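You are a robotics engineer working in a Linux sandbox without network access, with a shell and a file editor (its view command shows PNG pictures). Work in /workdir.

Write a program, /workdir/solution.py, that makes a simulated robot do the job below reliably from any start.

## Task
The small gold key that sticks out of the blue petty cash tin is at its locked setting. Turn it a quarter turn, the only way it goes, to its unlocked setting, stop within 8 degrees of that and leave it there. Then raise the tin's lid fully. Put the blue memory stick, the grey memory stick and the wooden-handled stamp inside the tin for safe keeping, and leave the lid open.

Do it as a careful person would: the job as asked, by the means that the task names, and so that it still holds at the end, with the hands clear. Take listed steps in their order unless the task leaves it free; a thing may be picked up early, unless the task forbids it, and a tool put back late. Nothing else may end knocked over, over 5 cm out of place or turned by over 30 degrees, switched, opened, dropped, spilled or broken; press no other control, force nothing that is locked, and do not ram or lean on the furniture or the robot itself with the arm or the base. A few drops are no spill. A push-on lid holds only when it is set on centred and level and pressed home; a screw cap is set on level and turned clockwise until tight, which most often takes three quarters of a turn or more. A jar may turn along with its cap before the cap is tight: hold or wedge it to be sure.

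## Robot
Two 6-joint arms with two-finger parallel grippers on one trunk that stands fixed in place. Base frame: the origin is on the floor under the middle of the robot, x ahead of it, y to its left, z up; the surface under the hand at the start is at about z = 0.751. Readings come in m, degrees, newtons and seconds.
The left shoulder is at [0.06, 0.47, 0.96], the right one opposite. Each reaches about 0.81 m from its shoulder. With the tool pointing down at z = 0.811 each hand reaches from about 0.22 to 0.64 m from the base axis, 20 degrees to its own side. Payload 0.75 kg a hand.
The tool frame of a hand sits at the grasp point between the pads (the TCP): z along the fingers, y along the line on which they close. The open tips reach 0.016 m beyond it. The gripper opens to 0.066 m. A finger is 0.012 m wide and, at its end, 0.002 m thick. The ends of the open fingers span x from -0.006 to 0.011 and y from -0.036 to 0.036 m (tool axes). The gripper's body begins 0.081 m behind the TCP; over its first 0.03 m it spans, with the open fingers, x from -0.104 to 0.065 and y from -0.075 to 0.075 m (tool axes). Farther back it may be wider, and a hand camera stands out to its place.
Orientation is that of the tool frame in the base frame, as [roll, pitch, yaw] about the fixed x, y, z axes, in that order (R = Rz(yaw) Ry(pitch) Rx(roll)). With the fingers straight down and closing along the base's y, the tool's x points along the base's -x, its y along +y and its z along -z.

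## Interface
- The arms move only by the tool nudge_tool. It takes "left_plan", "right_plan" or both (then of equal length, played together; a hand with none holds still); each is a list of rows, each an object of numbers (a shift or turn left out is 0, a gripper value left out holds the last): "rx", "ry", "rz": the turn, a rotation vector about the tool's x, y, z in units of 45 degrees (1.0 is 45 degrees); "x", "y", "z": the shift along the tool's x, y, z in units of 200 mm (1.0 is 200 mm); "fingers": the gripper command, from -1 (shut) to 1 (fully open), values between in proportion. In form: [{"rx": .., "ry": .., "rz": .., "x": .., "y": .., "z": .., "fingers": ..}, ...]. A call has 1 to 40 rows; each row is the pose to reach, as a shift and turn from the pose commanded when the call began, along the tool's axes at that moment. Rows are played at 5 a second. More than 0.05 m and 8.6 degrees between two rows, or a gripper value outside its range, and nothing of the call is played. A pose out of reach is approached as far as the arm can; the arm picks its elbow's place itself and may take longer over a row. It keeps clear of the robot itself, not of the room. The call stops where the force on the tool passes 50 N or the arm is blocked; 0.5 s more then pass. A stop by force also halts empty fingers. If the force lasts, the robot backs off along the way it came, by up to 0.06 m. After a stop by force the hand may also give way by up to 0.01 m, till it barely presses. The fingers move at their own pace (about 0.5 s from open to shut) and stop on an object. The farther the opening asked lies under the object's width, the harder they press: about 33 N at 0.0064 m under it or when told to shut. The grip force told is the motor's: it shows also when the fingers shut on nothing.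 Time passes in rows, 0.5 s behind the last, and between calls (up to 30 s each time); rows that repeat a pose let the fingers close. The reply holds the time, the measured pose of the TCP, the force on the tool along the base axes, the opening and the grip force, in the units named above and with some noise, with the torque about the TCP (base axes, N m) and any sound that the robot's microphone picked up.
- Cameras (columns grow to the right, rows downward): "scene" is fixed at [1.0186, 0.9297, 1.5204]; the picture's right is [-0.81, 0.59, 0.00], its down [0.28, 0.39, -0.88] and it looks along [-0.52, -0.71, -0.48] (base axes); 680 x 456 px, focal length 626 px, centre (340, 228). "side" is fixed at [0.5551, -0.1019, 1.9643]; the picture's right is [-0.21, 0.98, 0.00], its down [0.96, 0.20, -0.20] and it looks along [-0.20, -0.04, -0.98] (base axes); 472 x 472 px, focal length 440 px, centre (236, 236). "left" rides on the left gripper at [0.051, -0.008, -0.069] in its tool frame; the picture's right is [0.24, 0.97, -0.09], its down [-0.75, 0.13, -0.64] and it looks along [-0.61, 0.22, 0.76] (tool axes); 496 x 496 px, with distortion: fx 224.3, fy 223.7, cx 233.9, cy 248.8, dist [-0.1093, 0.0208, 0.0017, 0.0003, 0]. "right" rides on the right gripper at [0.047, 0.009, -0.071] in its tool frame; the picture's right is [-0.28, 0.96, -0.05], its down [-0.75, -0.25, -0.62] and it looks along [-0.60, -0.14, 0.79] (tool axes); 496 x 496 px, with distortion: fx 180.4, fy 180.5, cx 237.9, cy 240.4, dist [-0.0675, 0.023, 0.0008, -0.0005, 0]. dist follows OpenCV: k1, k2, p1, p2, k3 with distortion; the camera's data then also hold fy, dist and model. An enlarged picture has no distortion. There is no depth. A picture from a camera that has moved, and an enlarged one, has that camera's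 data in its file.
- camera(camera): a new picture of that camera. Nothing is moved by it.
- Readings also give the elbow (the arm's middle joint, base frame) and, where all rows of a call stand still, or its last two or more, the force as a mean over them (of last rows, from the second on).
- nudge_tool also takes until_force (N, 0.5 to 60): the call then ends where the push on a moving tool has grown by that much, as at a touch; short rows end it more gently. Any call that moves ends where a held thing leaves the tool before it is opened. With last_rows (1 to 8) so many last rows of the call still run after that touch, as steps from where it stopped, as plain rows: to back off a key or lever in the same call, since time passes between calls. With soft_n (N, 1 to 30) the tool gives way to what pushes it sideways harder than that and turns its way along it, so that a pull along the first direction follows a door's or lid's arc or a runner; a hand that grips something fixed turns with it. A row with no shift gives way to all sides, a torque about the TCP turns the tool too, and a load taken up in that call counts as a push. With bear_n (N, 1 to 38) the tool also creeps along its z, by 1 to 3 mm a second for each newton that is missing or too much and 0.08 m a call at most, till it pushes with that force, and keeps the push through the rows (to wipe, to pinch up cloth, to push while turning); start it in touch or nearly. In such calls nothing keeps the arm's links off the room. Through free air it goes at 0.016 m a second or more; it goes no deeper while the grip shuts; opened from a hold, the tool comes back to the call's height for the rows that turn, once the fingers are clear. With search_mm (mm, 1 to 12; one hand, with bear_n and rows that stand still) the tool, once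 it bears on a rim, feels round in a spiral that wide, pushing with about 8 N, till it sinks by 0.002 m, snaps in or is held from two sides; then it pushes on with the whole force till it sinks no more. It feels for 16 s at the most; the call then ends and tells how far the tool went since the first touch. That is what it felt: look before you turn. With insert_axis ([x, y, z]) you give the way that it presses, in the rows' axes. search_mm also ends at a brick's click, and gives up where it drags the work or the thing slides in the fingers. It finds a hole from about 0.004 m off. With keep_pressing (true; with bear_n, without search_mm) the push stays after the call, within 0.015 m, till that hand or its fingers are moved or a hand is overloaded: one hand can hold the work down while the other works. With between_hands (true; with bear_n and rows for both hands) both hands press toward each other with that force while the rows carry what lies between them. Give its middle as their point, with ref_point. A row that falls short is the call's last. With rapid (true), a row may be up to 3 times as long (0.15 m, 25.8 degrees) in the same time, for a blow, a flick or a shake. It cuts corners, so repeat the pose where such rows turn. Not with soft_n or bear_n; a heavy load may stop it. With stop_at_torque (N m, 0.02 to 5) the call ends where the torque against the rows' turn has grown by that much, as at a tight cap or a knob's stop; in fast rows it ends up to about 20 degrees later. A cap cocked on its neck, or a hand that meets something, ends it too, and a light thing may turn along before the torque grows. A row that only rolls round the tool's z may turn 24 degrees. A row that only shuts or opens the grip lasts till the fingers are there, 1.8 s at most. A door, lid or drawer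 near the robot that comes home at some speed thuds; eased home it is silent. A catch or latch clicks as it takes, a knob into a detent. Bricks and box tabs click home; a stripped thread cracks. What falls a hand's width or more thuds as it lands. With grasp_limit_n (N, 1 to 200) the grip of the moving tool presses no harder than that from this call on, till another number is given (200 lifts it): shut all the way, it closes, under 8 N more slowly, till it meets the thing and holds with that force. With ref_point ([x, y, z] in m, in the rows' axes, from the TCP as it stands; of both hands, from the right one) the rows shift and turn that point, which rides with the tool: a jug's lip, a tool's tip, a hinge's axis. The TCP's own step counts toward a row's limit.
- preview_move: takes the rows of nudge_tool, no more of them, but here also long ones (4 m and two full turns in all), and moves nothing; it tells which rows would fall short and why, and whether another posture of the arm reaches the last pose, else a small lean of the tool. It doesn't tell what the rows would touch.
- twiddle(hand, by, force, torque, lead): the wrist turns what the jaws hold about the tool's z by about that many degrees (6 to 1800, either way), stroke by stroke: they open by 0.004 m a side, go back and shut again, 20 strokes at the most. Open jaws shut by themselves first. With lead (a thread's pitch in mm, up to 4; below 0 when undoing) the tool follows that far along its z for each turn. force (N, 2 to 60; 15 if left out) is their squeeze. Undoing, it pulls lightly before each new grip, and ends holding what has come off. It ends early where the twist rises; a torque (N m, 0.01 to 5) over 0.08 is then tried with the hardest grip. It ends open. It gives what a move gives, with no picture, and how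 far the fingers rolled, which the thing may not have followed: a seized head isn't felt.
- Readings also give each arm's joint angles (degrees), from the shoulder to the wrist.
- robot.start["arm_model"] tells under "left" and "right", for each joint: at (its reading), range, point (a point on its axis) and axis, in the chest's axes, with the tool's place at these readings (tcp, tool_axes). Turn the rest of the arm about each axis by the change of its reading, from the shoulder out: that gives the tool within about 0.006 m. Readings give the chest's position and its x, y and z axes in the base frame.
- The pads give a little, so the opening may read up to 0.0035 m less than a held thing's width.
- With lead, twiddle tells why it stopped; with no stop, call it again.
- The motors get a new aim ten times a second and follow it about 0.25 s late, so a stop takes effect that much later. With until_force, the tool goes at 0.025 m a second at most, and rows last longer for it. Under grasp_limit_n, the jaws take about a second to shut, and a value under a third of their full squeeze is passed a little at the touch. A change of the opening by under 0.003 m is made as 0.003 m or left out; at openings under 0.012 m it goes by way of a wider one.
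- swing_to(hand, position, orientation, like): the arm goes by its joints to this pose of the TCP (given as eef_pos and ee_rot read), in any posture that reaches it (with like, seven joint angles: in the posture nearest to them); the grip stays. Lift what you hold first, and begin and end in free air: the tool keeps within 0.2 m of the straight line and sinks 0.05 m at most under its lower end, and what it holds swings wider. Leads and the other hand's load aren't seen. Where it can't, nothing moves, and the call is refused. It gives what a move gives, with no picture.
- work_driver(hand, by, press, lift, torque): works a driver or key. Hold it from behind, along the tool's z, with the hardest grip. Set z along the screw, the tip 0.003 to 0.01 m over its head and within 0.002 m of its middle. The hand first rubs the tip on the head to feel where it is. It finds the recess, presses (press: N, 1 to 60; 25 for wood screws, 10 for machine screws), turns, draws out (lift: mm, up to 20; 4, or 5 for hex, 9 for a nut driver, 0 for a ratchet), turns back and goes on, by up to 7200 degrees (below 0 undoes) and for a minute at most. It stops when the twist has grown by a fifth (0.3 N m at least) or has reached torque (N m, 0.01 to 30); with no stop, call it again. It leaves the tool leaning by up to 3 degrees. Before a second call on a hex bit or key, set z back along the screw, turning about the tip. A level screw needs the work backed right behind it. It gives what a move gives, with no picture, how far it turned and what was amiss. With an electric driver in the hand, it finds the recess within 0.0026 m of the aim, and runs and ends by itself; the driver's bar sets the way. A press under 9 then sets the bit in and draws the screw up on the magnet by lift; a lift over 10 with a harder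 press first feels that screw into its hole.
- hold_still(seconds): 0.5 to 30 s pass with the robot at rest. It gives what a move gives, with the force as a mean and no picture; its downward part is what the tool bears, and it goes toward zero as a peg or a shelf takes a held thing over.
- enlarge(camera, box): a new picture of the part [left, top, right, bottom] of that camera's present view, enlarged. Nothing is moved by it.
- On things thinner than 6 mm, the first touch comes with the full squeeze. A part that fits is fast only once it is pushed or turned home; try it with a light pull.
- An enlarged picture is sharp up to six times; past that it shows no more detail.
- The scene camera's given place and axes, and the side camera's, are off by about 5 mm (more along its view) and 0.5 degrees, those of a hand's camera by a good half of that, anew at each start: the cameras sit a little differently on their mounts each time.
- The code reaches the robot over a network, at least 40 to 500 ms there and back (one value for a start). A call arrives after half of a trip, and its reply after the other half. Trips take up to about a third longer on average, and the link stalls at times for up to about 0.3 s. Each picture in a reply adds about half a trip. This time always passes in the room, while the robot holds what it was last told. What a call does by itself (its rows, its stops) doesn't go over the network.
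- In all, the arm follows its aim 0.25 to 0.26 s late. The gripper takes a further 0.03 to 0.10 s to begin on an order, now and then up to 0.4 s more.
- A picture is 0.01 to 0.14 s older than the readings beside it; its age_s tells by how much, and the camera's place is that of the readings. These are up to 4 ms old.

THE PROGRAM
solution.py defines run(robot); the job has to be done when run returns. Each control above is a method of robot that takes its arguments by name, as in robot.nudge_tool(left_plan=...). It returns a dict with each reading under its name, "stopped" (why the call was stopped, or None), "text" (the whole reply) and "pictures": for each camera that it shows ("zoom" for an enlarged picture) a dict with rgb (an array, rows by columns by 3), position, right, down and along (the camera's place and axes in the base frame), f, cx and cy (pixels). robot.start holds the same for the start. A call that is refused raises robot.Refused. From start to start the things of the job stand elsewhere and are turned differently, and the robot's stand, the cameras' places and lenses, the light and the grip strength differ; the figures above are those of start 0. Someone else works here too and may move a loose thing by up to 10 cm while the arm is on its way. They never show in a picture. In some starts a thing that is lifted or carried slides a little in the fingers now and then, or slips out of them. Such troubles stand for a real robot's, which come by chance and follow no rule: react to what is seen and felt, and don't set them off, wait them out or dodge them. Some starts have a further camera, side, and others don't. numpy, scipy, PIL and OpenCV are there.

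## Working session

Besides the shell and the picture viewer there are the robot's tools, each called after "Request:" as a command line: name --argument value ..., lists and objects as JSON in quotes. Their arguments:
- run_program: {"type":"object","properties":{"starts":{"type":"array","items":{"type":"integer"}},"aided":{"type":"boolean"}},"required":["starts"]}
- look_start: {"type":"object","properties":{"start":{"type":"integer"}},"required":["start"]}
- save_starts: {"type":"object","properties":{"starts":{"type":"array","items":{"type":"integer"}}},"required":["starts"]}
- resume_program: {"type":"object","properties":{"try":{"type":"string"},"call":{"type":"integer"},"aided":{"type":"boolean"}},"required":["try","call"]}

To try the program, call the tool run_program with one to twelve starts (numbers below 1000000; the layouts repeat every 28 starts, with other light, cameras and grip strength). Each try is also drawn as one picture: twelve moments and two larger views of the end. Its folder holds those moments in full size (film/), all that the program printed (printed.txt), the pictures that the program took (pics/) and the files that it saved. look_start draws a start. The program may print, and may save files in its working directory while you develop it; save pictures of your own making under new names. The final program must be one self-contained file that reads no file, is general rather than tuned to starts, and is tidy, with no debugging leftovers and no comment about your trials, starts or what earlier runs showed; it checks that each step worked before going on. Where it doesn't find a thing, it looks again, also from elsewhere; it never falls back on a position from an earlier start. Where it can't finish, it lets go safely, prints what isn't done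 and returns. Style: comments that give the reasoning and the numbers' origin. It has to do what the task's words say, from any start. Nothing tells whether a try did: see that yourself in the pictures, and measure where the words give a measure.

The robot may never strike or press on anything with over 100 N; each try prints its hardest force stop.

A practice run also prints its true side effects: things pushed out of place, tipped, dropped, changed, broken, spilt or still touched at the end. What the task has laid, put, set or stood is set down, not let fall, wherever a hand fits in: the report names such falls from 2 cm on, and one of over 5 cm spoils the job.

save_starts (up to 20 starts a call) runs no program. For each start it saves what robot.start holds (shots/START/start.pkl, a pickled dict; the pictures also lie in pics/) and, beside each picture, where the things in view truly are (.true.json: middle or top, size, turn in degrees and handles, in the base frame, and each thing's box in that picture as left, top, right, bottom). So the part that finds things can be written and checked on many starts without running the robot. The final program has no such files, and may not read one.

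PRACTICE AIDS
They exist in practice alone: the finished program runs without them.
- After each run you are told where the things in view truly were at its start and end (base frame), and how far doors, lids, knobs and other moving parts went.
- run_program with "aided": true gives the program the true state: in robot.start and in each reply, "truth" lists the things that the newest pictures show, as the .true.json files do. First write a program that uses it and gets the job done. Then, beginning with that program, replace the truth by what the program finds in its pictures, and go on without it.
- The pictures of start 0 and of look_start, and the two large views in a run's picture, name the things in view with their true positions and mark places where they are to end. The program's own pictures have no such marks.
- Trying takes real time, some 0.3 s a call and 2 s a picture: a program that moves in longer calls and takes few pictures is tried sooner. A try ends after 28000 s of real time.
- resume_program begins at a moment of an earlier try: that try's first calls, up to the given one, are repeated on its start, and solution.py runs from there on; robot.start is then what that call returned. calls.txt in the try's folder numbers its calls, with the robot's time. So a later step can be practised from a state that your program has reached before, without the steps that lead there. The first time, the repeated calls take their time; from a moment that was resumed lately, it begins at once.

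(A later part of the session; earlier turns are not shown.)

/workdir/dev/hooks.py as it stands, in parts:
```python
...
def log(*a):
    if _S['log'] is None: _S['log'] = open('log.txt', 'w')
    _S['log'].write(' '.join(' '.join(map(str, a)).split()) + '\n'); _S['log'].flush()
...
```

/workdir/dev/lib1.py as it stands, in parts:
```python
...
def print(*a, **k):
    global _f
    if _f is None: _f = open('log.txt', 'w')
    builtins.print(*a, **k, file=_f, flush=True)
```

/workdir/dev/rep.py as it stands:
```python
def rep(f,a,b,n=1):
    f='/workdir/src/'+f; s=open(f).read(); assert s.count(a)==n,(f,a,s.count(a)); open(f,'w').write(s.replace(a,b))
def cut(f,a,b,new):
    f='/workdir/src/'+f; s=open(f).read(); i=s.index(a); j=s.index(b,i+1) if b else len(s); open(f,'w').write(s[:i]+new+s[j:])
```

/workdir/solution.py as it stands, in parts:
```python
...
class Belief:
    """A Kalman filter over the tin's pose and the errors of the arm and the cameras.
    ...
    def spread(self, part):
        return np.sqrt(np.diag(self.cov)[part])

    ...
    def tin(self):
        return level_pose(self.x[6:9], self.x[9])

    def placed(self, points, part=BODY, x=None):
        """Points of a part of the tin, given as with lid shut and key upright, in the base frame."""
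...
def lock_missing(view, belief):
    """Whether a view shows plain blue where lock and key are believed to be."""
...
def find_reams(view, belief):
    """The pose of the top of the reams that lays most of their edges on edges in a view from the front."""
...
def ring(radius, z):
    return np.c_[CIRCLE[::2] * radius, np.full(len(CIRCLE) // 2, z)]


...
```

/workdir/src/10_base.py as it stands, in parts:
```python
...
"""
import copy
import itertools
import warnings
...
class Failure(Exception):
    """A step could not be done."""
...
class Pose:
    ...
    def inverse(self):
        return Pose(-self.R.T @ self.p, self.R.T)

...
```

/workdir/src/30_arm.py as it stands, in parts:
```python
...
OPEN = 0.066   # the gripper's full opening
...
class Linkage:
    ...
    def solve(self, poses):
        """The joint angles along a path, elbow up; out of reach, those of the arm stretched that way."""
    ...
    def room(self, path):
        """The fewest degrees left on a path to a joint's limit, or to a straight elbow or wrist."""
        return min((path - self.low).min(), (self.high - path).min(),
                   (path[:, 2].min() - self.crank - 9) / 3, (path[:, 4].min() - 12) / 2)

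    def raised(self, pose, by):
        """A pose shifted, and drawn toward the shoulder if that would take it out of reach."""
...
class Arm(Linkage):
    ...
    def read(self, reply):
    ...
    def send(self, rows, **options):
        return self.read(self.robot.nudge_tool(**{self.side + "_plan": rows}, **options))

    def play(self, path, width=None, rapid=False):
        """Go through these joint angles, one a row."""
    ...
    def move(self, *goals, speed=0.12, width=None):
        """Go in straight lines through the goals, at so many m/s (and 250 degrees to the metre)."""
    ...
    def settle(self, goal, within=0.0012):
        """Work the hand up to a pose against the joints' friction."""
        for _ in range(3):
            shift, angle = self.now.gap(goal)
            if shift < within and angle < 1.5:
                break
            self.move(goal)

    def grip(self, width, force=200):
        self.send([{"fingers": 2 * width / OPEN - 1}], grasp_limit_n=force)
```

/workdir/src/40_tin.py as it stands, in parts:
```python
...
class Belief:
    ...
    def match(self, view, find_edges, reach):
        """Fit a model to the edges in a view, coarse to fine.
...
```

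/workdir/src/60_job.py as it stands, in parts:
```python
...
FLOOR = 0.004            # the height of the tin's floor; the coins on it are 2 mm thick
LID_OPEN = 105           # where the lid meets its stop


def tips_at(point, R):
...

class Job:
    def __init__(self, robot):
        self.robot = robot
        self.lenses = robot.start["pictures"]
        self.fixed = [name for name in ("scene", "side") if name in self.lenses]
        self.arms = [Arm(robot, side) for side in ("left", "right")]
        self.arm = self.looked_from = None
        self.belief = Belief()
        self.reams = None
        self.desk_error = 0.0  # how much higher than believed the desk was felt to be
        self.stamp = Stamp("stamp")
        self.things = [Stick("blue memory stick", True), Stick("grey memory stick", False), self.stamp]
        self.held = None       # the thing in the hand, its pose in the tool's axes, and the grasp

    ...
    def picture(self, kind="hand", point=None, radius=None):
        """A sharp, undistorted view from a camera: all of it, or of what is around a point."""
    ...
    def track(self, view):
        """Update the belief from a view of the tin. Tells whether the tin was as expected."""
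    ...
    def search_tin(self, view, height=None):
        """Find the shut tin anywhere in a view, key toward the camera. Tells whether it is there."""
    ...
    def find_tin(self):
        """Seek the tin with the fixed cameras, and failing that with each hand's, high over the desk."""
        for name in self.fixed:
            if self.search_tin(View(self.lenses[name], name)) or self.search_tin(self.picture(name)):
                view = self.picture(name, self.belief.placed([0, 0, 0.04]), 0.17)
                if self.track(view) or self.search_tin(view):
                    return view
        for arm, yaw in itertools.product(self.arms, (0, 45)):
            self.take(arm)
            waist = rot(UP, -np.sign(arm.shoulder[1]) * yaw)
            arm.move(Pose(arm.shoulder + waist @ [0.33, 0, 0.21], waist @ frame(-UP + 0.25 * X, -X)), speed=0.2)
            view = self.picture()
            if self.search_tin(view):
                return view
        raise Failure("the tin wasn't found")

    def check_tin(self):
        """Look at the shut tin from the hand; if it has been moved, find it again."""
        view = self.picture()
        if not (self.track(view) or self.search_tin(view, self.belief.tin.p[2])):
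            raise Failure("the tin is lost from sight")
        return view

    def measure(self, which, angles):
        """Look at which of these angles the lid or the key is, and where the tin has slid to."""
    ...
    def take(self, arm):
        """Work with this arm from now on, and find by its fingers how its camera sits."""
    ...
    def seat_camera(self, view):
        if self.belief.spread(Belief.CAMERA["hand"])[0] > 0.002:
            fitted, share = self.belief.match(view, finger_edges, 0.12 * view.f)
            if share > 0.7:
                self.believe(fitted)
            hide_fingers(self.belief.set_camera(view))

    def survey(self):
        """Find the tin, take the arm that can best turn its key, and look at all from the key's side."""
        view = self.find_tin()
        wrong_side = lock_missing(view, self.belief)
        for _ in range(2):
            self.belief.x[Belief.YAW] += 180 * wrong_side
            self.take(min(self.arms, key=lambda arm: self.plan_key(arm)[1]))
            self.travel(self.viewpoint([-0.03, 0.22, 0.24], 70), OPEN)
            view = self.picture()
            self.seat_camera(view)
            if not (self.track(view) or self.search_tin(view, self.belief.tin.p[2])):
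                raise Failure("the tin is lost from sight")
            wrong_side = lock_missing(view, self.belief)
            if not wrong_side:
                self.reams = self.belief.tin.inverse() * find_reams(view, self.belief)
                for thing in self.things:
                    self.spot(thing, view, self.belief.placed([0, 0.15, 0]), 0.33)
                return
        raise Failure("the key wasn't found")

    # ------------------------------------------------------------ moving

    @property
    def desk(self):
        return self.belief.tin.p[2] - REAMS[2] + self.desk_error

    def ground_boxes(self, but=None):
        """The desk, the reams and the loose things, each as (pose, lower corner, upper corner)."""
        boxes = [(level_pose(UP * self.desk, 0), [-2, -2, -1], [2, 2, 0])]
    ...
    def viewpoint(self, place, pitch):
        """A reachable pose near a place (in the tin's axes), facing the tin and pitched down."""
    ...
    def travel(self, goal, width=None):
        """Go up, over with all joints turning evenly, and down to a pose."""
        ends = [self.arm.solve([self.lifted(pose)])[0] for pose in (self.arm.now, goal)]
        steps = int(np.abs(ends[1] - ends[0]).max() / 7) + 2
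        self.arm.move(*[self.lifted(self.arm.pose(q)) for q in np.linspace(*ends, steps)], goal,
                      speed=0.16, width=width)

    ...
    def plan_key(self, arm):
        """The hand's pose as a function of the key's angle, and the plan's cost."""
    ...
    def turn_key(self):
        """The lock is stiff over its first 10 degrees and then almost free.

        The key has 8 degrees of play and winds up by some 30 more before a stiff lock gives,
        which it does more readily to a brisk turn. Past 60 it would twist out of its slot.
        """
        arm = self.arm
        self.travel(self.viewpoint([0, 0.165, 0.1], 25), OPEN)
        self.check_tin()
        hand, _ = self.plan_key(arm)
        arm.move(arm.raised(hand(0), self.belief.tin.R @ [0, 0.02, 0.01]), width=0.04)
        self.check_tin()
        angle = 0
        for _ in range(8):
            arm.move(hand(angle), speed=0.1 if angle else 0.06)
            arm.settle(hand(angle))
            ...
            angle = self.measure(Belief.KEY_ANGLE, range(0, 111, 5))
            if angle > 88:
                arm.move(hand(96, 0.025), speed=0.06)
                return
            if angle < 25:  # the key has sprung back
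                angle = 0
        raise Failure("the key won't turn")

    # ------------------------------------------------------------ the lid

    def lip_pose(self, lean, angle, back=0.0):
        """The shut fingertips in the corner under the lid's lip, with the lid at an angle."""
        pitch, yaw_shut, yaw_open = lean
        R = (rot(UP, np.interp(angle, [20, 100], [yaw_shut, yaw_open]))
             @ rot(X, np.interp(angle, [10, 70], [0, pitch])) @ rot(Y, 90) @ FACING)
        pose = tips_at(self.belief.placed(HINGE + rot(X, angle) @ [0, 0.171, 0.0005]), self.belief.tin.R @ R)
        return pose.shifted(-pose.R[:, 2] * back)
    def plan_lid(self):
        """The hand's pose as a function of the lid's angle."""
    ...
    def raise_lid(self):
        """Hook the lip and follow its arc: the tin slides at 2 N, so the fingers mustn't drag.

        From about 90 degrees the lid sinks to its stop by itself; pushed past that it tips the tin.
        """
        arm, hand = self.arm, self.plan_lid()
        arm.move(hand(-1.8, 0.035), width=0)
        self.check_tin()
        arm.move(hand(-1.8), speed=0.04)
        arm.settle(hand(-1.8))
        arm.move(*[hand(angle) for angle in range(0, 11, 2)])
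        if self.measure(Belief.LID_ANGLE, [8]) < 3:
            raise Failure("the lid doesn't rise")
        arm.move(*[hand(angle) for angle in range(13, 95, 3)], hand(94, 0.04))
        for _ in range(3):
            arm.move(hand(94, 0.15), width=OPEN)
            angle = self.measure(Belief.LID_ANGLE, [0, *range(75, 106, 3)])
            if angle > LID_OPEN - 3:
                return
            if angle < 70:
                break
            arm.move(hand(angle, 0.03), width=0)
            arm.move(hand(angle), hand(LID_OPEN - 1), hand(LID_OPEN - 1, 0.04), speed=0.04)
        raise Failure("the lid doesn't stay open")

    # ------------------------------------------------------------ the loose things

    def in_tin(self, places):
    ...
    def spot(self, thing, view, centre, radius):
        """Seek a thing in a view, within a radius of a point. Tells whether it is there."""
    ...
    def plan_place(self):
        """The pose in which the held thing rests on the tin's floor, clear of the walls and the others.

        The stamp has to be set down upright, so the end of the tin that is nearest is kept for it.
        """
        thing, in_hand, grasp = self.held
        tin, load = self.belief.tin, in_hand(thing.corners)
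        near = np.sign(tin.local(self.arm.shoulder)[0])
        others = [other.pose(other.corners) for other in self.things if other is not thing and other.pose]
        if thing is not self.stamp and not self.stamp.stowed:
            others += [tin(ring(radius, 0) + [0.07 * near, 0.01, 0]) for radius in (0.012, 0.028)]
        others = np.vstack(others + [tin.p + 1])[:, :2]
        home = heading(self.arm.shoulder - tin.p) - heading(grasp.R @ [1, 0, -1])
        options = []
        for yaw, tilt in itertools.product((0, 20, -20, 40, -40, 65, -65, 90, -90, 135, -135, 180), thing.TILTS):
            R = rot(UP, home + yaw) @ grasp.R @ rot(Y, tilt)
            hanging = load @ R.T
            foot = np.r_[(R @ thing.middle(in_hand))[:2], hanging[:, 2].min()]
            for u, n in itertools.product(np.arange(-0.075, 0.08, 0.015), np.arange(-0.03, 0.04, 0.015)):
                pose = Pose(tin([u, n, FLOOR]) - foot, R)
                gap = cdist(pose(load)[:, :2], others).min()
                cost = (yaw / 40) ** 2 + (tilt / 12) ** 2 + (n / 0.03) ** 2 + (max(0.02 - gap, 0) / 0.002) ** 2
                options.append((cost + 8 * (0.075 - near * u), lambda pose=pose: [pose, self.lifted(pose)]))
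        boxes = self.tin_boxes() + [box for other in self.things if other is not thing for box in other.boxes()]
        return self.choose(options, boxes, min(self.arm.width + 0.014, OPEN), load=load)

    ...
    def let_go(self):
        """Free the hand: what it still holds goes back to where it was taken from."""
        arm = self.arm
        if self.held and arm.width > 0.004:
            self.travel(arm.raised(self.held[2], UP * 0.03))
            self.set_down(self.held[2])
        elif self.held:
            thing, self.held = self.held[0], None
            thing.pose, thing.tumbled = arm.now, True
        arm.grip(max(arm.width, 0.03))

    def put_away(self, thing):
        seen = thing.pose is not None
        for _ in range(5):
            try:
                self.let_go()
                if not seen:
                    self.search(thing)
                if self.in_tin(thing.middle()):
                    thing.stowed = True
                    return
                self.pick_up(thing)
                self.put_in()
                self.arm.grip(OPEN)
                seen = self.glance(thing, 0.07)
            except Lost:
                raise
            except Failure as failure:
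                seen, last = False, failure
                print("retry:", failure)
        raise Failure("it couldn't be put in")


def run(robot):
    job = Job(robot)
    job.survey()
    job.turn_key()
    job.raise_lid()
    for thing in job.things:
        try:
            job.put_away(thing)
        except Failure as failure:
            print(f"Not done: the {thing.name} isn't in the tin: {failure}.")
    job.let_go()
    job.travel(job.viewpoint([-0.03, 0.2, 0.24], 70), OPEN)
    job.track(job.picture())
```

```bash
cd /workdir && python - <<'E'
exec(open('dev/rep.py').read())
J='60_job.py'
rep(J,'''        if thing is not self.stamp and not self.stamp.stowed:
            others += [tin(ring(radius, 0) + [0.07 * near, 0.01, 0]) for radius in (0.012, 0.028)]
''','''        for other, u, radius in ((self.things[1], 0.015, 0.012), (self.stamp, 0.07, 0.024)):
            if other is not thing and not other.stowed:
                others.append(tin(ring(radius, 0) + [u * near, 0, 0]))
''')
rep(J,"The stamp has to be set down upright, so the end of the tin that is nearest is kept for it.","The places in easiest reach are kept for the later things, which have less room.")
cut(J,"def run(robot):",None,'''def run(robot):
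    job = Job(robot)
    try:
        job.work()
    except (Failure, robot.Refused) as failure:
        print(f"Giving up: {failure}.")
    for step in job.undone():
        print(f"Not done: {step}.")
''')
rep(J,'''                seen, last = False, failure
                print("retry:", failure)
        raise Failure("it couldn't be put in")
''','''                seen = False
        raise Failure("it couldn't be put in")

    # ------------------------------------------------------------ the whole

    def back_off(self):
        """Let go and draw the hand clear of what it was working on."""
        if self.arm:
            self.let_go()
            now = self.arm.now
            self.arm.move(self.arm.raised(now, -0.04 * now.R[:, 2]), speed=0.06)

    def open_tin(self):
        """Turn the key and raise the lid, or see that both still are as they should be."""
        for tries_left in (3, 2, 1, 0):
            self.unlocked = self.opened = False
            try:
                self.survey()
                self.turn_key()
                self.unlocked = True
                self.raise_lid()
                self.opened = True
                return
            except Failure:
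                self.back_off()
                if not tries_left:
                    raise

    def work(self):
        self.open_tin()
        for thing in self.things:
            try:
                self.put_away(thing)
            except Failure as failure:
                print(f"Leaving the {thing.name}: {failure}.")
                self.back_off()
        self.open_tin()
        self.travel(self.viewpoint(*self.OVERVIEW), OPEN)

    def undone(self):
        steps = {"turning the key": self.unlocked, "raising the lid": self.opened}
        steps.update({f"putting the {thing.name} into the tin": thing.stowed for thing in self.things})
        return [step for step, done in steps.items() if not done]
''')
rep(J,"            except Failure as failure:\n                seen","            except Failure:\n                seen")
rep(J,"class Job:\n","class Job:\n    OVERVIEW = [-0.03, 0.22, 0.24], 70  # a place and pitch from which the hand camera sees all\n\n")
rep(J,"        self.reams = None\n","        self.reams = None\n        self.unlocked = self.opened = False\n")
cut(J,"    def survey(self):","    # ------------------------------------------------------------ moving",'''    def survey(self):
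        """Find the tin, take the arm that can best turn its key, and look at all from the key's side."""
        if self.reams:
            self.travel(self.viewpoint(*self.OVERVIEW), OPEN)
            with contextlib.suppress(Failure):
                return self.measure(Belief.LID_ANGLE, LID_RESTS)
            self.belief.x[Belief.LID_ANGLE] = 0
        wrong_side = lock_missing(self.find_tin(), self.belief)
        for _ in range(2):
            self.belief.x[Belief.YAW] += 180 * wrong_side
            self.take(min(self.arms, key=lambda arm: self.plan_key(arm)[1]))
            self.travel(self.viewpoint(*self.OVERVIEW), OPEN)
            view = self.check_tin()
            wrong_side = lock_missing(view, self.belief)
            if not wrong_side:
                self.reams = self.belief.tin.inverse() * find_reams(view, self.belief)
                for thing in self.things:
                    self.spot(thing, view, self.belief.placed([0, 0.15, 0]), 0.33)
                return
        raise Failure("the key wasn't found")

''')
rep(J,'''                return self.measure(Belief.LID_ANGLE, LID_RESTS)
''','''                self.measure(Belief.LID_ANGLE, LID_RESTS)
                return
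''')
rep(J,'''        view = self.picture()
        if not (self.track(view) or self.search_tin(view, self.belief.tin.p[2])):
''','''        view = self.picture()
        self.seat_camera(view)
        if not (self.track(view) or self.search_tin(view, self.belief.tin.p[2])):
''')
rep(J,'''if self.belief.spread(Belief.CAMERA["hand"])[0] > 0.002:''','''if self.belief.spread(Belief.CAMERA["hand"])[0] > 0.002 and view.opening > OPEN - 0.002:''')
rep(J,"LID_OPEN = 105           # where the lid meets its stop\n","LID_OPEN = 105           # where the lid meets its stop\nLID_RESTS = [0, *range(75, LID_OPEN + 1, 3)]  # in between it falls shut\n")
rep(J,"self.measure(Belief.LID_ANGLE, [0, *range(75, 106, 3)])","self.measure(Belief.LID_ANGLE, LID_RESTS)")
rep('10_base.py',"import copy\n","import contextlib\nimport copy\n")
cut(J,"        arm = self.arm\n        self.travel(self.viewpoint([0, 0.165, 0.1], 25), OPEN)","    # ------------------------------------------------------------ the lid",'''        arm, angles = self.arm, range(0, 111, 5)
        self.travel(self.viewpoint([0, 0.165, 0.1], 25), OPEN)
        self.check_tin()
        hand, _ = self.plan_key(arm)
        angle = min(self.belief.x[Belief.KEY_ANGLE], 96)
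        arm.move(arm.raised(hand(angle), self.belief.tin.R @ [0, 0.025, 0.01]), width=0.04)
        angle = self.measure(Belief.KEY_ANGLE, angles)
        for _ in range(12):
            if angle > 88:
                break
            if angle < 25:  # it is still locked, and has sprung back
                angle = 0
            arm.move(hand(angle), speed=0.1)
            arm.settle(hand(angle))
            arm.grip(0)
            if angle == 0:  # pushing in by 2 mm keeps the key home
                arm.play(arm.solve([hand(to, -0.002) for to in (24, 48, 56, 46, 40)]), rapid=True)
            else:           # turning back a little from the stop leaves no twist in the key
                arm.move(*[hand(to) for to in (*range(int(angle) + 6, 106, 6), 106, 106, 101, 96)], speed=0.16)
            arm.grip(0.04)
            angle = self.measure(Belief.KEY_ANGLE, angles)
        if angle <= 88:
            raise Failure("the key won't turn")
        arm.move(hand(96, 0.025), speed=0.06)

''')
rep(J,'''        arm, hand = self.arm, self.plan_lid()
        arm.move(hand(-1.8, 0.035), width=0)
        self.check_tin()
        arm.move(hand(-1.8), speed=0.04)
        arm.settle(hand(-1.8))
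        arm.move(*[hand(angle) for angle in range(0, 11, 2)])
        if self.measure(Belief.LID_ANGLE, [8]) < 3:
            raise Failure("the lid doesn't rise")
        arm.move(*[hand(angle) for angle in range(13, 95, 3)], hand(94, 0.04))
        for _ in range(3):
            arm.move(hand(94, 0.15), width=OPEN)
            angle = self.measure(Belief.LID_ANGLE, LID_RESTS)
            if angle > LID_OPEN - 3:
                return
            if angle < 70:
                break
            arm.move(hand(angle, 0.03), width=0)
            arm.move(hand(angle), hand(LID_OPEN - 1), hand(LID_OPEN - 1, 0.04), speed=0.04)
        raise Failure("the lid doesn't stay open")
''','''        arm, hand = self.arm, self.plan_lid()
        for _ in range(4):
            angle = self.belief.x[Belief.LID_ANGLE]
            if angle > LID_OPEN - 3:
                return
            if angle > 70:
                self.travel(hand(angle, 0.05), 0)
                arm.move(hand(angle), hand(LID_OPEN - 1), hand(LID_OPEN - 1, 0.04), speed=0.04)
            else:
                arm.move(hand(-1.8, 0.035), width=0)
                self.check_tin()
                arm.move(hand(-1.8), speed=0.04)
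                arm.settle(hand(-1.8))
                arm.move(*[hand(to) for to in range(0, 11, 2)])
                if self.measure(Belief.LID_ANGLE, [8]) < 3:
                    arm.move(hand(-1.8), speed=0.03)
                    raise Failure("the lid doesn't rise")
                arm.move(*[hand(to) for to in range(13, 95, 3)], hand(94, 0.04))
            arm.move(hand(94, 0.15), width=OPEN)
            self.measure(Belief.LID_ANGLE, LID_RESTS)
        raise Failure("the lid doesn't stay open")
''')
rep('30_arm.py','''    def grip(self, width, force=200):
        self.send([{"fingers": 2 * width / OPEN - 1}], grasp_limit_n=force)
''','''    def grip(self, width):
        self.send([{"fingers": 2 * width / OPEN - 1}])
''')
rep(J,"        arm.grip(max(arm.width, 0.03))\n","        if arm.width < 0.025:\n            arm.grip(0.03)\n")
E
cat src/*.py dev/hooks.py > solution.py; OMP_NUM_THREADS=1 python dev/t_plan.py | sed -E 's/ \| [a-z]{4} [^>]*>//g; s/ 0s//g'
```

```text
0 n-16 l key0 c2 [ 45 -15] t12 c2 [ 0 -30] t0 c0 [-75 0] t0
1 n-18 l key0 c3 [ 45 -15] t12 c5 [-15 15] t12 c1 [-60 -30] t0
2 n-20 l key0 c3 [ 45 -30] t12 c2 [-15 0] t12 c1 [-75 -15] t0
3 n-34 l key0 c3 [ 60 -15] t12 c2 [ 0 -30] t0 c0 [-75 0] t0
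4 n-40 l key2 c1 [30 0] t0 c1 [-15 -30] t0 c0 [-75 0] t0
5 n-18 l key0 c1 [ 45 -15] t0 c2 [-15 0] t12 c0 [-75 0] t0
6 n-38 l key0 c2 [ 45 -15] t12 c2 [ 0 -30] t0 c0 [-75 0] t0
7 n-20 l key0 c2 [45 0] t12 c1 [ 0 -15] t0 c0 [-75 0] t0
8 n-32 l key0 c2 [45 0] t12 c2 [ 0 -30] t0 c0 [-75 0] t0
9 n-24 l key0 c2 [30 0] t12 c2 [-15 0] t12 c0 [-75 0] t0
10 n-20 l key0 c41 [-30 -30] t12 c3 [ 30 -30] t12 c1 [-75 15] t0
11 n-42 l key0 c2 [ 60 -15] t0 c2 [ 15 -30] t0 c0 [-75 0] t0
12 n-20 l key2 c1 [30 0] t0 c0 [-15 0] t0 c0 [-75 0] t0
13 n-32 l key0 c2 [ 45 -30] t0 c3 [-15 15] t12 c0 [-75 0] t0
14 n-38 l key0 c3 [ 45 -15] t12 c2 [ 0 -30] t0 c0 [-75 0] t0
15 n-34 l key0 c2 [ 45 -15] t12 c2 [ 0 -30] t0 c0 [-75 0] t0
16 n-16 l key0 c2 [ 45 -15] t12 c2 [ 0 -30] t0 c0 [-75 0] t0
17 n-42 l key0 c16 [ 45 -15] t12 c3 [ 0 -30] t0 c0 [-75 0] t0
18 n-42 r key39 1s c1 [45 0] t0 c3 [ 0 30] t0 c0 [-75 0] t0
19 n-42 l key0 c1 [60 0] t0 c2 [ 0 -30] t0 c0 [-75 0] t0
20 n-8 l key0 c3 [ 45 -15] t12 c2 [ 0 -30] t0 c1 [-60 30] t0
21 n-26 l key0 c2 [45 0] t0 c2 [ 0 -30] t0 c1 [-60 15] t0
22 n-54 l key0 c2 [ 60 -15] t0 c2 [ 0 -30] t0 c1 [-75 0] t0
23 n-40 l key0 c1 [30 15] t0 c2 [ 0 -30] t0 c1 [-75 0] t0
24 n-46 l key0 c2 [ 45 -15] t12 1s c3 [ 0 -30] t0 c0 [-75 0] t0
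25 n-16 l key0 c38 [ 30 -15] t12 c22 [-15 -30] t0 c0 [-75 -15] t0
26 n-20 l key0 c2 [ 45 -15] t12 c2 [ 0 -30] t0 c1 [-75 0] t0
27 n-26 r key0 c1 [45 0] t0 c2 [ 0 -30] t0 c0 [-75 0] t0
```

Request:
run_program --starts '[18,4,24,23]' --aided true

```text
start 18: the program ran to its end; ended at 301 s after 193 calls; force stops 1, the hardest at 56 N; side effects: none; picture: runs/021_start18/film.png
truly, at the start (base frame, m): petty cash tin lock middle [0.525, -0.349, 0.894], turned to 0.0 degrees (shut 0.0, open 90.0); petty cash tin lid middle [0.52, -0.42, 0.936], turned to -0.0 degrees (shut 0.0, open 105.0); backup memory stick middle [0.447, -0.249, 0.759], turned 85.0 degrees; archive memory stick middle [0.697, -0.294, 0.759], turned 89.0 degrees; petty cash tin middle [0.52, -0.422, 0.886], turned 176.0 degrees; paid stamp middle [0.371, -0.281, 0.794], turned -124.0 degrees; petty cash key middle [0.526, -0.331, 0.892], turned 176.0 degrees
truly, at the end (base frame, m): petty cash tin lock middle [0.522, -0.36, 0.892], turned to 90.0 degrees (shut 0.0, open 90.0); petty cash tin lid middle [0.578, -0.556, 0.994], turned to 105.0 degrees (shut 0.0, open 105.0); backup memory stick middle [0.589, -0.417, 0.867], turned 103.0 degrees; cash box top [0.541, -0.431, 0.863], turned -164.0 degrees; archive memory stick middle [0.563, -0.45, 0.869], turned 108.0 degrees; petty cash tin middle [0.541, -0.431, 0.886], turned -164.0 degrees; paid stamp middle [0.494, -0.44, 0.904], turned -110.0 degrees; petty cash key middle [0.516, -0.343, 0.892], turned 17.0 degrees; coin middle [0.525, -0.404, 0.864], turned -70.0 degrees; coin middle [0.498, -0.416, 0.864], turned -23.0 degrees; coin middle [0.452, -0.425, 0.864], turned 24.0 degrees; coin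 middle [0.567, -0.397, 0.864], turned -116.0 degrees; coin middle [0.608, -0.379, 0.864], turned -164.0 degrees; coin middle [0.544, -0.459, 0.864], turned 166.0 degrees; coin middle [0.47, -0.48, 0.864], turned -100.0 degrees; ream of paper middle [0.516, -0.461, 0.833], turned 177.0 degrees
truly, parts that move: petty cash tin lock turns from 0 (shut) to 90 (open) degrees: 0 at the start, 0 to 90 on the way, 90 at the end; petty cash tin lid turns from 0 (shut) to 105 (open) degrees: -0 at the start, -0 to 105 on the way, 105 at the end

start 4: the program ran to its end; ended at 148 s after 100 calls; force stops 0; side effects: none; picture: runs/021_start4/film.png
truly, at the start (base frame, m): petty cash tin lock middle [0.492, 0.186, 0.887], turned to 0.0 degrees (shut 0.0, open 90.0); petty cash tin lid middle [0.541, 0.134, 0.929], turned to -0.0 degrees (shut 0.0, open 105.0); backup memory stick middle [0.377, 0.2, 0.752], turned 135.0 degrees; archive memory stick middle [0.574, 0.389, 0.752], turned 127.0 degrees; petty cash tin middle [0.543, 0.132, 0.879], turned -136.0 degrees; paid stamp middle [0.313, 0.13, 0.787], turned 101.0 degrees; petty cash key middle [0.48, 0.198, 0.885], turned -136.0 degrees
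truly, at the end (base frame, m): petty cash tin lock middle [0.494, 0.186, 0.885], turned to 90.0 degrees (shut 0.0, open 90.0); petty cash tin lid middle [0.634, 0.038, 0.987], turned to 105.0 degrees (shut 0.0, open 105.0); backup memory stick middle [0.568, 0.151, 0.863], turned -125.0 degrees; cash box top [0.544, 0.132, 0.856], turned -136.0 degrees; archive memory stick middle [0.534, 0.116, 0.862], turned 55.0 degrees; petty cash tin middle [0.544, 0.132, 0.879], turned -136.0 degrees; paid stamp middle [0.496, 0.078, 0.898], turned 115.0 degrees; petty cash key middle [0.481, 0.197, 0.885], turned 45.0 degrees; coin middle [0.525, 0.082, 0.858], turned -120.0 degrees; coin middle [0.561, 0.109, 0.858], turned -167.0 degrees; coin middle [0.588, 0.144, 0.858], turned 146.0 degrees; coin middle [0.615, 0.162, 0.858], turned 99.0 degrees; ream of paper middle [0.583, 0.12, 0.826], turned -138.0 degrees; lid middle [0.637, 0.546, 0.958], turned 90.0 degrees; ream of paper middle [0.583, 0.12, 0.774], turned -140.0 degrees
truly, parts that move: petty cash tin lock turns from 0 (shut) to 90 (open) degrees: 0 at the start, 0 to 90 on the way, 90 at the end; petty cash tin lid turns from 0 (shut) to 105 (open) degrees: -0 at the start, -0 to 105 on the way, 105 at the end

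start 24: the program ran to its end; ended at 243 s after 135 calls; force stops 0; side effects: none; picture: runs/021_start24/film.png
truly, at the start (base frame, m): petty cash tin lock middle [0.492, 0.072, 0.885], turned to 0.0 degrees (shut 0.0, open 90.0); petty cash tin lid middle [0.492, 0.001, 0.927], turned to -0.0 degrees (shut 0.0, open 105.0); backup memory stick middle [0.405, 0.133, 0.75], turned 95.0 degrees; archive memory stick middle [0.657, 0.14, 0.75], turned 95.0 degrees; petty cash tin middle [0.492, -0.001, 0.877], turned -180.0 degrees; paid stamp middle [0.295, 0.083, 0.785], turned 79.0 degrees; petty cash key middle [0.492, 0.09, 0.883], turned -180.0 degrees; laptop lid middle [0.489, -0.631, 0.872], turned to 116.3 degrees (shut 0.0, open 116.0)
truly, at the end (base frame, m): petty cash tin lock middle [0.493, 0.072, 0.883], turned to 88.2 degrees (shut 0.0, open 90.0); petty cash tin lid middle [0.492, -0.131, 0.985], turned to 105.0 degrees (shut 0.0, open 105.0); backup memory stick middle [0.559, -0.017, 0.86], turned -115.0 degrees; archive memory stick middle [0.657, 0.14, 0.75], turned 95.0 degrees; petty cash tin middle [0.492, -0.001, 0.877], turned -180.0 degrees; paid stamp middle [0.418, -0.005, 0.895], turned 2.0 degrees; petty cash key middle [0.492, 0.09, 0.883], turned 0.0 degrees; coin middle [0.408, 0.028, 0.855], turned 8.0 degrees; coin middle [0.444, -0.023, 0.855], turned -164.0 degrees; lid middle [0.775, 0.245, 0.956], turned 145.0 degrees; coin middle [0.488, -0.028, 0.855], turned 149.0 degrees; ream of paper middle [0.494, -0.045, 0.824], turned -178.0 degrees; laptop lid middle [0.489, -0.631, 0.872], turned to 116.3 degrees (shut 0.0, open 116.0); water bottle middle [0.775, 0.245, 0.853], turned 145.0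 degrees; ream of paper middle [0.494, -0.045, 0.772], turned -180.0 degrees
truly, parts that move: petty cash tin lock turns from 0 (shut) to 90 (open) degrees: 0 at the start, 0 to 88.3 on the way, 88.2 at the end; petty cash tin lid turns from 0 (shut) to 105 (open) degrees: -0 at the start, -0 to 105 on the way, 105 at the end; laptop lid turns from 0 (shut) to 116 (open) degrees: 116.3 at the start, 116.3 to 116.3 on the way, 116.3 at the end
Leaving the grey memory stick: it couldn't be put in.
Not done: putting the grey memory stick into the tin.

start 23: the program ran to its end; ended at 169 s after 103 calls; force stops 0; side effects: none; picture: runs/021_start23/film.png
truly, at the start (base frame, m): petty cash tin lock middle [0.475, 0.123, 0.894], turned to 0.0 degrees (shut 0.0, open 90.0); petty cash tin lid middle [0.482, 0.053, 0.936], turned to -0.0 degrees (shut 0.0, open 105.0); backup memory stick middle [0.36, 0.204, 0.759], turned 97.0 degrees; archive memory stick middle [0.638, 0.209, 0.759], turned 93.0 degrees; petty cash tin middle [0.482, 0.05, 0.886], turned -174.0 degrees; paid stamp middle [0.299, 0.275, 0.794], turned -129.0 degrees; petty cash key middle [0.472, 0.141, 0.892], turned -174.0 degrees; laptop lid middle [0.555, -0.568, 0.881], turned to 116.3 degrees (shut 0.0, open 116.0)
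truly, at the end (base frame, m): petty cash tin lock middle [0.478, 0.119, 0.892], turned to 85.7 degrees (shut 0.0, open 90.0); petty cash tin lid middle [0.496, -0.084, 0.994], turned to 105.0 degrees (shut 0.0, open 105.0); backup memory stick middle [0.509, 0.063, 0.869], turned 45.0 degrees; archive memory stick middle [0.492, 0.012, 0.87], turned 49.0 degrees; petty cash tin middle [0.484, 0.045, 0.886], turned -174.0 degrees; paid stamp middle [0.411, 0.034, 0.905], turned -84.0 degrees; petty cash key middle [0.475, 0.136, 0.892], turned 5.0 degrees; coin middle [0.438, 0.019, 0.864], turned -158.0 degrees; coin middle [0.526, 0.027, 0.864], turned 108.0 degrees; coin middle [0.558, 0.026, 0.864], turned 60.0 degrees; ream of paper middle [0.497, 0.015, 0.833], turned -171.0 degrees; laptop lid middle [0.555, -0.568, 0.881], turned to 116.3 degrees (shut 0.0, open 116.0); ream of paper middle [0.497, 0.015, 0.781], turned -173.0 degrees; lid middle [0.833, 0.36, 0.965], turned 92.0 degrees; pen pot middle [0.749, 0.319, 0.807], turned 174.0 degrees
truly, parts that move: petty cash tin lock turns from 0 (shut) to 90 (open) degrees: 0 at the start, 0 to 86.1 on the way, 85.7 at the end; petty cash tin lid turns from 0 (shut) to 105 (open) degrees: -0 at the start, -0 to 105 on the way, 105 at the end; laptop lid turns from 0 (shut) to 116 (open) degrees: 116.3 at the start, 116.3 to 116.3 on the way, 116.3 at the end; calculator divide key slides from 0 (shut) to 2 (open) mm: -0 at the start, -0 to -0 on the way, -0 at the end; calculator times key slides from 0 (shut) to 2 (open) mm: -0 at the start, -0 to -0 on the way, -0 at the end; calculator memory plus key slides from 0 (shut) to 2 (open) mm: -0 at the start, -0 to -0 on the way, -0 at the end
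```

```bash
cd /workdir && cat > dev/lg.sh <<'E'
#!/bin/bash
# usage: lg.sh run from to  (call numbers)
awk -v a=${2:-0} -v b=${3:-9999} '{ if (match($1,/^c[0-9]+$/)) c=substr($1,2)+0; if (c>=a && c<=b) print }' /workdir/runs/$1/log.txt | grep -v "spot stamp False" | sed -E 's/ play / /; s/ s-?0\.[0-9]+ / /; s/ dq \[[^]]*\]//; s/([ \[(=-])0\./\1./g; s/([0-9])\.( |\])/\1\2/g; s/\[ /[/g; s/ \]/]/g; s/ n=[0-9]+//; s/<(put_away|work|open_tin)//; s/ t[0-9]+ / /; s/match tin r[0-9]+ /M /; s/ tilt0//; s/TRUE/T/; s/ innov / i/'
E
chmod +x dev/lg.sh; dev/lg.sh 021_start18 0 75 | grep -v "settle\|choose plan_key<survey"
```

```text
M q=.80 tin [.524 -.43 .862] -3.6 lid -.0 key .0 T [.52, -.422] .859 -4.0 lid -.0 lock .0
c1 PIC v01 scene find_tin<survey
M q=.89 tin [.523 -.428 .862] -3.7 lid .0 key -.0 T [.52, -.422] .859 -4.0 lid -.0 lock .0
c2 PIC v02 hand take<survey
match fin r22 q=.99 tin [.523 -.428 .862] -3.7 lid .0 key -.0 tip [-258.6 95.4 312.8] i[. -. -.] T [.52, -.422] .859 -4.0 lid -.0 lock .0
M q=.59 tin [.523 -.427 .86] -3.7 lid .0 key -.0 tip [-256.3 86.1 313.5] i[2.4 -9 .8] T [.52, -.422] .859 -4.0 lid -.0 lock .0
c4 travel<survey p=[.453 -.236 1.107] err=[-2.5 -.2 7.6] .7d q=[-38 32 36 20 121 -113] F=[-21 -19 -16] w=.066 gf=.1
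c5 PIC v03 hand check_tin<survey
M q=.63 tin [.521 -.425 .861] -3.8 lid .0 key -.0 tip [-82.4 187.4 229.3] i[-1 4 -2.2] T [.52, -.422] .859 -4.0 lid -.0 lock .0
spot blue True [.449 -.253 .761] z0 .757 yaw 176 up 1.0 sc [.97] T [.447 -.249 .759] z0 .755 yaw 85.0 tilt 90
spot grey True [.697 -.297 .761] z0 .757 yaw 179 up 1.0 sc [.76] T [.697 -.294 .759] z0 .755 yaw 89.0 tilt 90
spot stamp True [.374 -.285 .796] z0 .757 yaw -125 up 1.0 sc [.89] T [.371 -.281 .794] z0 .755 yaw -124.0 tilt 0
c6 travel<turn_key p=[.503 -.273 .97] err=[-1.3 .1 9] 1.1d q=[-42 51 48 55 116 -117] F=[-3 -4 2] w=.066 gf=.0
c7 PIC v04 hand check_tin<turn_key
M q=.85 tin [.518 -.426 .862] -3.8 lid .0 key -.0 tip [-23.1 138.3 102.1] i[2.5 . 2.9] T [.52, -.422] .859 -4.0 lid -.0 lock .0
choose plan_key<turn_key 4.6
choose plan_key<turn_key 11.3
choose plan_key<turn_key 5.9
choose plan_key<turn_key 3.1
choose plan_key<turn_key 4.0
c8 turn_key p=[.512 -.298 .914] err=[-1.2 . 3.3] .3d q=[-39 63 43 64 122 -119] F=[-23 -18 4] w=.04 gf=.0
c9 PIC v05 hand measure<turn_key
M q=.93 tin [.518 -.426 .862] -3.9 lid .1 key .1 tip [-13.2 112 46.8] i[.1 .1 .5] T [.52, -.422] .859 -4.0 lid -.0 lock .0
c10 turn_key p=[.525 -.312 .903] err=[.8 .7 1.9] .5d q=[-37 65 41 64 121 -118] F=[-22 -18 6] w=.04 gf=.0
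c14 grip (0,) w=.0008 gf=33.3 p=[.5244 -.3124 .8998] F=[6 6 -.]
c15 turn_key p=[.524 -.314 .896] err=[-.7 -.1 -1.4] .6d q=[-39 66 51 75 119 -80] F=[-17 -16 5] w=.001 gf=32.9
c16 grip (.04,) w=.04 gf=.1 p=[.5239 -.3139 .8956] F=[-3 -3 1]
c17 PIC v06 hand measure<turn_key
M q=.20 tin [.522 -.428 .862] -.7 lid .1 key 17.3 tip [-1.5 97.2 30] i[.2 1.2 -1.7] T [.546, -.423] .859 12.0 lid -.0 lock 30.8
FAILURE Failure the tin isn't as it should be
c18 back_off p=[.509 -.282 .898] err=[-1.9 -.4 2.4] .3d q=[-42 69 45 75 123 -78] F=[-20 -20 8] w=.04 gf=.0
c19 travel<survey p=[.453 -.234 1.098] err=[1.1 1.1 -3.5] .7d q=[-38 33 37 20 120 -113] F=[10 8 4] w=.066 gf=.1
c20 PIC v07 hand measure<survey
M q=.29 tin [.524 -.424 .862] .9 lid 2.2 key 16.7 tip [-67.8 186.1 216.2] i[10.5 2.1 -4.3] T [.546, -.423] .859 12.0 lid -.0 lock 30.8
FAILURE Failure the tin isn't as it should be
M q=.80 tin [.517 -.427 .862] -3.7 lid .1 key 14.0 T [.546, -.423] .859 12.0 lid -.0 lock 30.8
c21 PIC v08 scene find_tin<survey
M q=.07 tin [.518 -.426 .862] -3.5 lid .1 key 17.0 T [.546, -.423] .859 12.0 lid -.0 lock 30.8
M q=.88 tin [.545 -.426 .862] 11.5 lid .2 key 14.5 T [.546, -.423] .859 12.0 lid -.0 lock 30.8
c22 travel<survey p=[.448 -.232 1.097] err=[2.2 -.3 -5.5] .6d q=[-39 29 43 20 117 -110] F=[20 16 9] w=.066 gf=.0
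c23 PIC v09 hand check_tin<survey
M q=.73 tin [.544 -.426 .862] 11.5 lid .2 key 15.0 tip [-56.6 206 216.8] i[-.3 -.2 -1.7] T [.546, -.423] .859 12.0 lid -.0 lock 30.8
spot blue True [.446 -.251 .762] z0 .758 yaw 174 up 1.0 sc [.96] T [.447 -.249 .759] z0 .755 yaw 85.0 tilt 90
spot grey True [.695 -.296 .762] z0 .758 yaw -179 up 1.0 sc [.73] T [.697 -.294 .759] z0 .755 yaw 89.0 tilt 90
spot stamp True [.37 -.284 .797] z0 .758 yaw -125 up 1.0 sc [.9] T [.371 -.281 .794] z0 .755 yaw -124.0 tilt 0
c24 travel<turn_key p=[.511 -.265 .97] err=[-.3 -.8 7.4] .8d q=[-43 50 50 57 112 -115] F=[-10 -10 1] w=.066 gf=.1
c25 PIC v10 hand check_tin<turn_key
M q=.81 tin [.544 -.426 .862] 11.5 lid .2 key 15.3 tip [.5 152.1 99] i[.7 1 1.2] T [.546, -.423] .859 12.0 lid -.0 lock 30.8
c26 turn_key p=[.516 -.289 .909] err=[-.9 -.2 .9] .3d q=[-42 63 54 75 117 -105] F=[1 1 4] w=.04 gf=.0
c27 PIC v11 hand measure<turn_key
M q=.77 tin [.543 -.425 .862] 11.7 lid .2 key 25.4 tip [.3 122.9 44.1] i[1.3 -.2 .2] T [.546, -.423] .859 12.0 lid -.0 lock 30.8
c28 turn_key p=[.521 -.314 .896] err=[-.1 -.3 -2.2] .3d q=[-40 62 60 75 114 -99] F=[19 16 -11] w=.04 gf=.0
c32 grip (0,) w=.0008 gf=32.7 p=[.5201 -.3142 .8965] F=[6 5 -.]
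c33 turn_key p=[.521 -.314 .895] err=[-1.2 -.8 -.] .7d q=[-40 61 60 74 114 -28] F=[-6 -5 1] w=.0008 gf=33.1
c34 grip (.04,) w=.0398 gf=.0 p=[.5214 -.3137 .8949] F=[. -. -1]
c35 PIC v12 hand measure<turn_key
M q=.87 tin [.544 -.425 .862] 11.2 lid .2 key 89.6 tip [-3.3 97.7 32.6] i[-2.1 . -.3] T [.545, -.423] .859 12.0 lid -.0 lock 90.0
c36 turn_key p=[.518 -.289 .897] err=[-1.2 -.6 1.9] .4d q=[-42 65 53 75 117 -25] F=[-19 -18 7] w=.0398 gf=.0
c37 raise_lid p=[.518 -.292 .91] err=[-1.7 -.3 -1.1] .6d q=[-42 63 53 75 117 -30] F=[21 19 -10] w=.0 gf=26.3
c38 PIC v13 hand check_tin<raise_lid
M q=.87 tin [.544 -.425 .862] 11.2 lid .2 key 90.4 tip [-1.9 119.8 48.5] i[-. .2 .4] T [.545, -.423] .859 12.0 lid -.0 lock 90.0
c39 raise_lid p=[.526 -.326 .909] err=[-.9 -.1 -2.1] .1d q=[-38 59 62 75 113 -34] F=[19 16 -10] w=.0 gf=25.8
c41 raise_lid p=[.526 -.328 .941] err=[-1.6 .5 -6] .6d q=[-38 55 63 76 114 -30] F=[18 16 -12] w=.0 gf=25.4
c42 PIC v14 hand measure<raise_lid
M q=.82 tin [.546 -.427 .862] 11.4 lid 9.9 key 92.1 tip [-2.9 85.9 80] i[-1.3 3.3 1.7] T [.545, -.424] .859 12.0 lid 8.2 lock 90.0
c43 raise_lid p=[.557 -.469 1.097] err=[-. .4 -.1] .2d q=[-23 30 71 78 99 -13] F=[-18 -10 -2] w=.0 gf=25.8
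c44 raise_lid p=[.535 -.365 1.115] err=[-.6 -.9 -1.1] .1d q=[-34 37 55 78 112 -7] F=[-20 -14 -5] w=.066 gf=.1
c45 PIC v15 hand measure<raise_lid
M q=.75 tin [.544 -.427 .862] 10.8 lid 105.4 key 92.1 tip [1 47.4 248.9] i[1.6 -.5 -.7] T [.548, -.426] .859 11.0 lid 105.0 lock 90.0
grasp blue cost 1.5 open .034 [.449 -.251 .776] z[.25 -.06 -.97] y[.22 .98 .]
c46 travel<pick_up p=[.45 -.251 .877] err=[1.2 .3 .9] .3d q=[-34 19 102 15 49 -56] F=[3 1 6] w=.066 gf=.0
c47 PIC v16 hand glance<pick_up
spot stamp True [.372 -.283 .796] z0 .758 yaw -120 up 1.0 sc [.91, .68] T [.371 -.281 .794] z0 .755 yaw -124.0 tilt 0
spot blue True [.447 -.249 .762] z0 .758 yaw 176 up 1.0 sc [.98] T [.447 -.249 .759] z0 .755 yaw 85.0 tilt 90
grasp blue cost 1.5 open .034 [.451 -.249 .775] z[.25 -.05 -.97] y[.19 .98 .]
c48 pick_up p=[.451 -.249 .81] err=[.2 -.4 -.6] .2d q=[-34 26 105 17 39 -57] F=[2 2 7] w=.0341 gf=.2
c49 PIC v17 hand glance<pick_up
spot blue True [.446 -.249 .762] z0 .758 yaw 174 up 1.0 sc [.93] T [.447 -.249 .759] z0 .755 yaw 85.0 tilt 90
c50 pick_up p=[.45 -.248 .791] err=[.4 .4 -.2] .6d q=[-34 29 106 18 36 -60] F=[-2 -2 6] w=.0341 gf=.1
c51 touch_down<pick_up p=[.452 -.248 .781] err=[1.7 1.1 .8] .4d q=[-34 30 105 19 35 -62] F=[4 2 6] w=.0341 gf=.0
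c52 touch_down<pick_up p=[.451 -.248 .778] err=[.8 .5 .3] .3d q=[-34 31 106 19 35 -62] F=[3 1 6] w=.0341 gf=.0
c53 touch_down<pick_up p=[.45 -.249 .776] err=[.2 .1 1.8] .1d q=[-34 31 106 19 35 -62] F=[-10 -6 9] w=.0341 gf=.2
c54 touch_down<pick_up p=[.45 -.248 .776] err=[.5 .4 4.6] .4d q=[-34 31 106 20 34 -63] F=[-2 -. 17] w=.0348 gf=2.4
c55 grip (0,) w=.0177 gf=32.6 p=[.4505 -.2503 .776] F=[-2 . 19]
c56 pick_up p=[.451 -.249 .96] err=[-. .3 -1.2] .4d q=[-34 13 94 12 63 -49] F=[-. 1 -11] w=.0174 gf=33.2
place cost 1.0 [.049 -.001 .022] z[.26 .02 -.96] y[-.09 1 .]
c57 travel<put_in p=[.591 -.419 .965] err=[-1.6 .3 1.6] .3d q=[-6 26 73 . 65 -.] F=[-15 -2 -5] w=.0174 gf=33.4
c58 PIC v18 hand put_in
M q=.88 tin [.544 -.427 .861] 11.4 lid 105.4 key 92.1 tip [46.7 .1 87] i[-2.4 .9 .5] T [.548, -.426] .859 11.0 lid 105.0 lock 90.0
c59 set_down<put_in p=[.592 -.419 .903] err=[-.6 . 1] .2d q=[-5 29 80 -. 56 .] F=[4 1 5] w=.0174 gf=32.7
c60 touch_down<set_down p=[.593 -.419 .891] err=[.6 -.2 2] .5d q=[-5 30 81 -. 54 1] F=[3 . 7] w=.0174 gf=32.5
c61 touch_down<set_down p=[.593 -.418 .888] err=[.4 .4 1.6] .5d q=[-5 30 81 -. 53 .] F=[4 -1 6] w=.0174 gf=32.9
c62 touch_down<set_down p=[.593 -.418 .885] err=[.2 .3 1.4] .4d q=[-5 30 81 -. 53 .] F=[-2 1 5] w=.0174 gf=32.7
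c63 touch_down<set_down p=[.594 -.418 .885] err=[1.5 .4 4.4] .6d q=[-5 31 81 -. 52 1] F=[. -. 8] w=.0174 gf=33.4
c64 touch_down<set_down p=[.596 -.419 .884] err=[3.4 .2 7.1] 1.3d q=[-5 30 82 -. 51 .] F=[14 2 15] w=.0172 gf=33.3
c65 grip (.0312,) w=.0312 gf=.0 p=[.5971 -.4173 .8851] F=[11 1 2]
c66 set_down<put_in p=[.592 -.419 .966] err=[-.5 -.4 -1.1] .3d q=[-5 26 72 -. 67 .] F=[-. -1 -8] w=.0312 gf=.1
c67 grip (.066,) w=.066 gf=.0 p=[.5923 -.4197 .9667] F=[5 . -7]
c68 PIC v19 hand glance
spot blue True [.594 -.419 .869] z0 .865 yaw -171 up 1.0 sc [.89, .59] T [.597 -.418 .867] z0 .863 yaw 98.0 tilt 90
choose plan_grasp<pick_up 107.7
choose plan_grasp<pick_up 179.6
grasp grey cost 107.7 open .034 [.695 -.293 .779] z[.38 -.1 -.92] y[-.25 .95 -.21]
c69 travel<pick_up p=[.687 -.298 .882] err=[.7 -2.1 2.2] .4d q=[-19 56 36 14 68 -5] F=[-30 -11 -1] w=.066 gf=.1
c70 PIC v20 hand glance<pick_up
spot grey True [.694 -.296 .761] z0 .757 yaw -180 up 1.0 sc [.79] T [.697 -.294 .759] z0 .755 yaw 89.0 tilt 90
choose plan_grasp<pick_up 101.7
choose plan_grasp<pick_up 185.7
grasp grey cost 101.7 open .034 [.689 -.29 .778] z[.59 -.31 -.75] y[.24 .95 -.21]
c71 travel<pick_up p=[.701 -.284 .888] err=[1.7 .6 10.3] .8d q=[-25 55 43 39 59 -48] F=[-24 -13 2] w=.066 gf=.0
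c72 PIC v21 hand glance<pick_up
spot grey True [.694 -.297 .761] z0 .757 yaw 179 up 1.0 sc [.75] T [.697 -.294 .759] z0 .755 yaw 89.0 tilt 90
choose plan_grasp<pick_up 94.3
choose plan_grasp<pick_up 189.0
grasp grey cost 94.3 open .034 [.688 -.291 .778] z[.58 -.32 -.75] y[.25 .94 -.21]
c73 pick_up p=[.707 -.283 .857] err=[9.5 3 44.1] 5.3d q=[-26 58 45 44 54 -53] F=[16 12 28] w=.0341 gf=.1
c74 PIC v22 hand glance<pick_up
spot grey True [.695 -.297 .761] z0 .757 yaw -180 up 1.0 sc [.73] T [.697 -.294 .759] z0 .755 yaw 89.0 tilt 90
c75 pick_up p=[.708 -.279 .857] err=[14.2 10.4 63.6] 7.4d q=[-26 57 49 46 50 -53] F=[17 18 37] w=.0341 gf=.0
```

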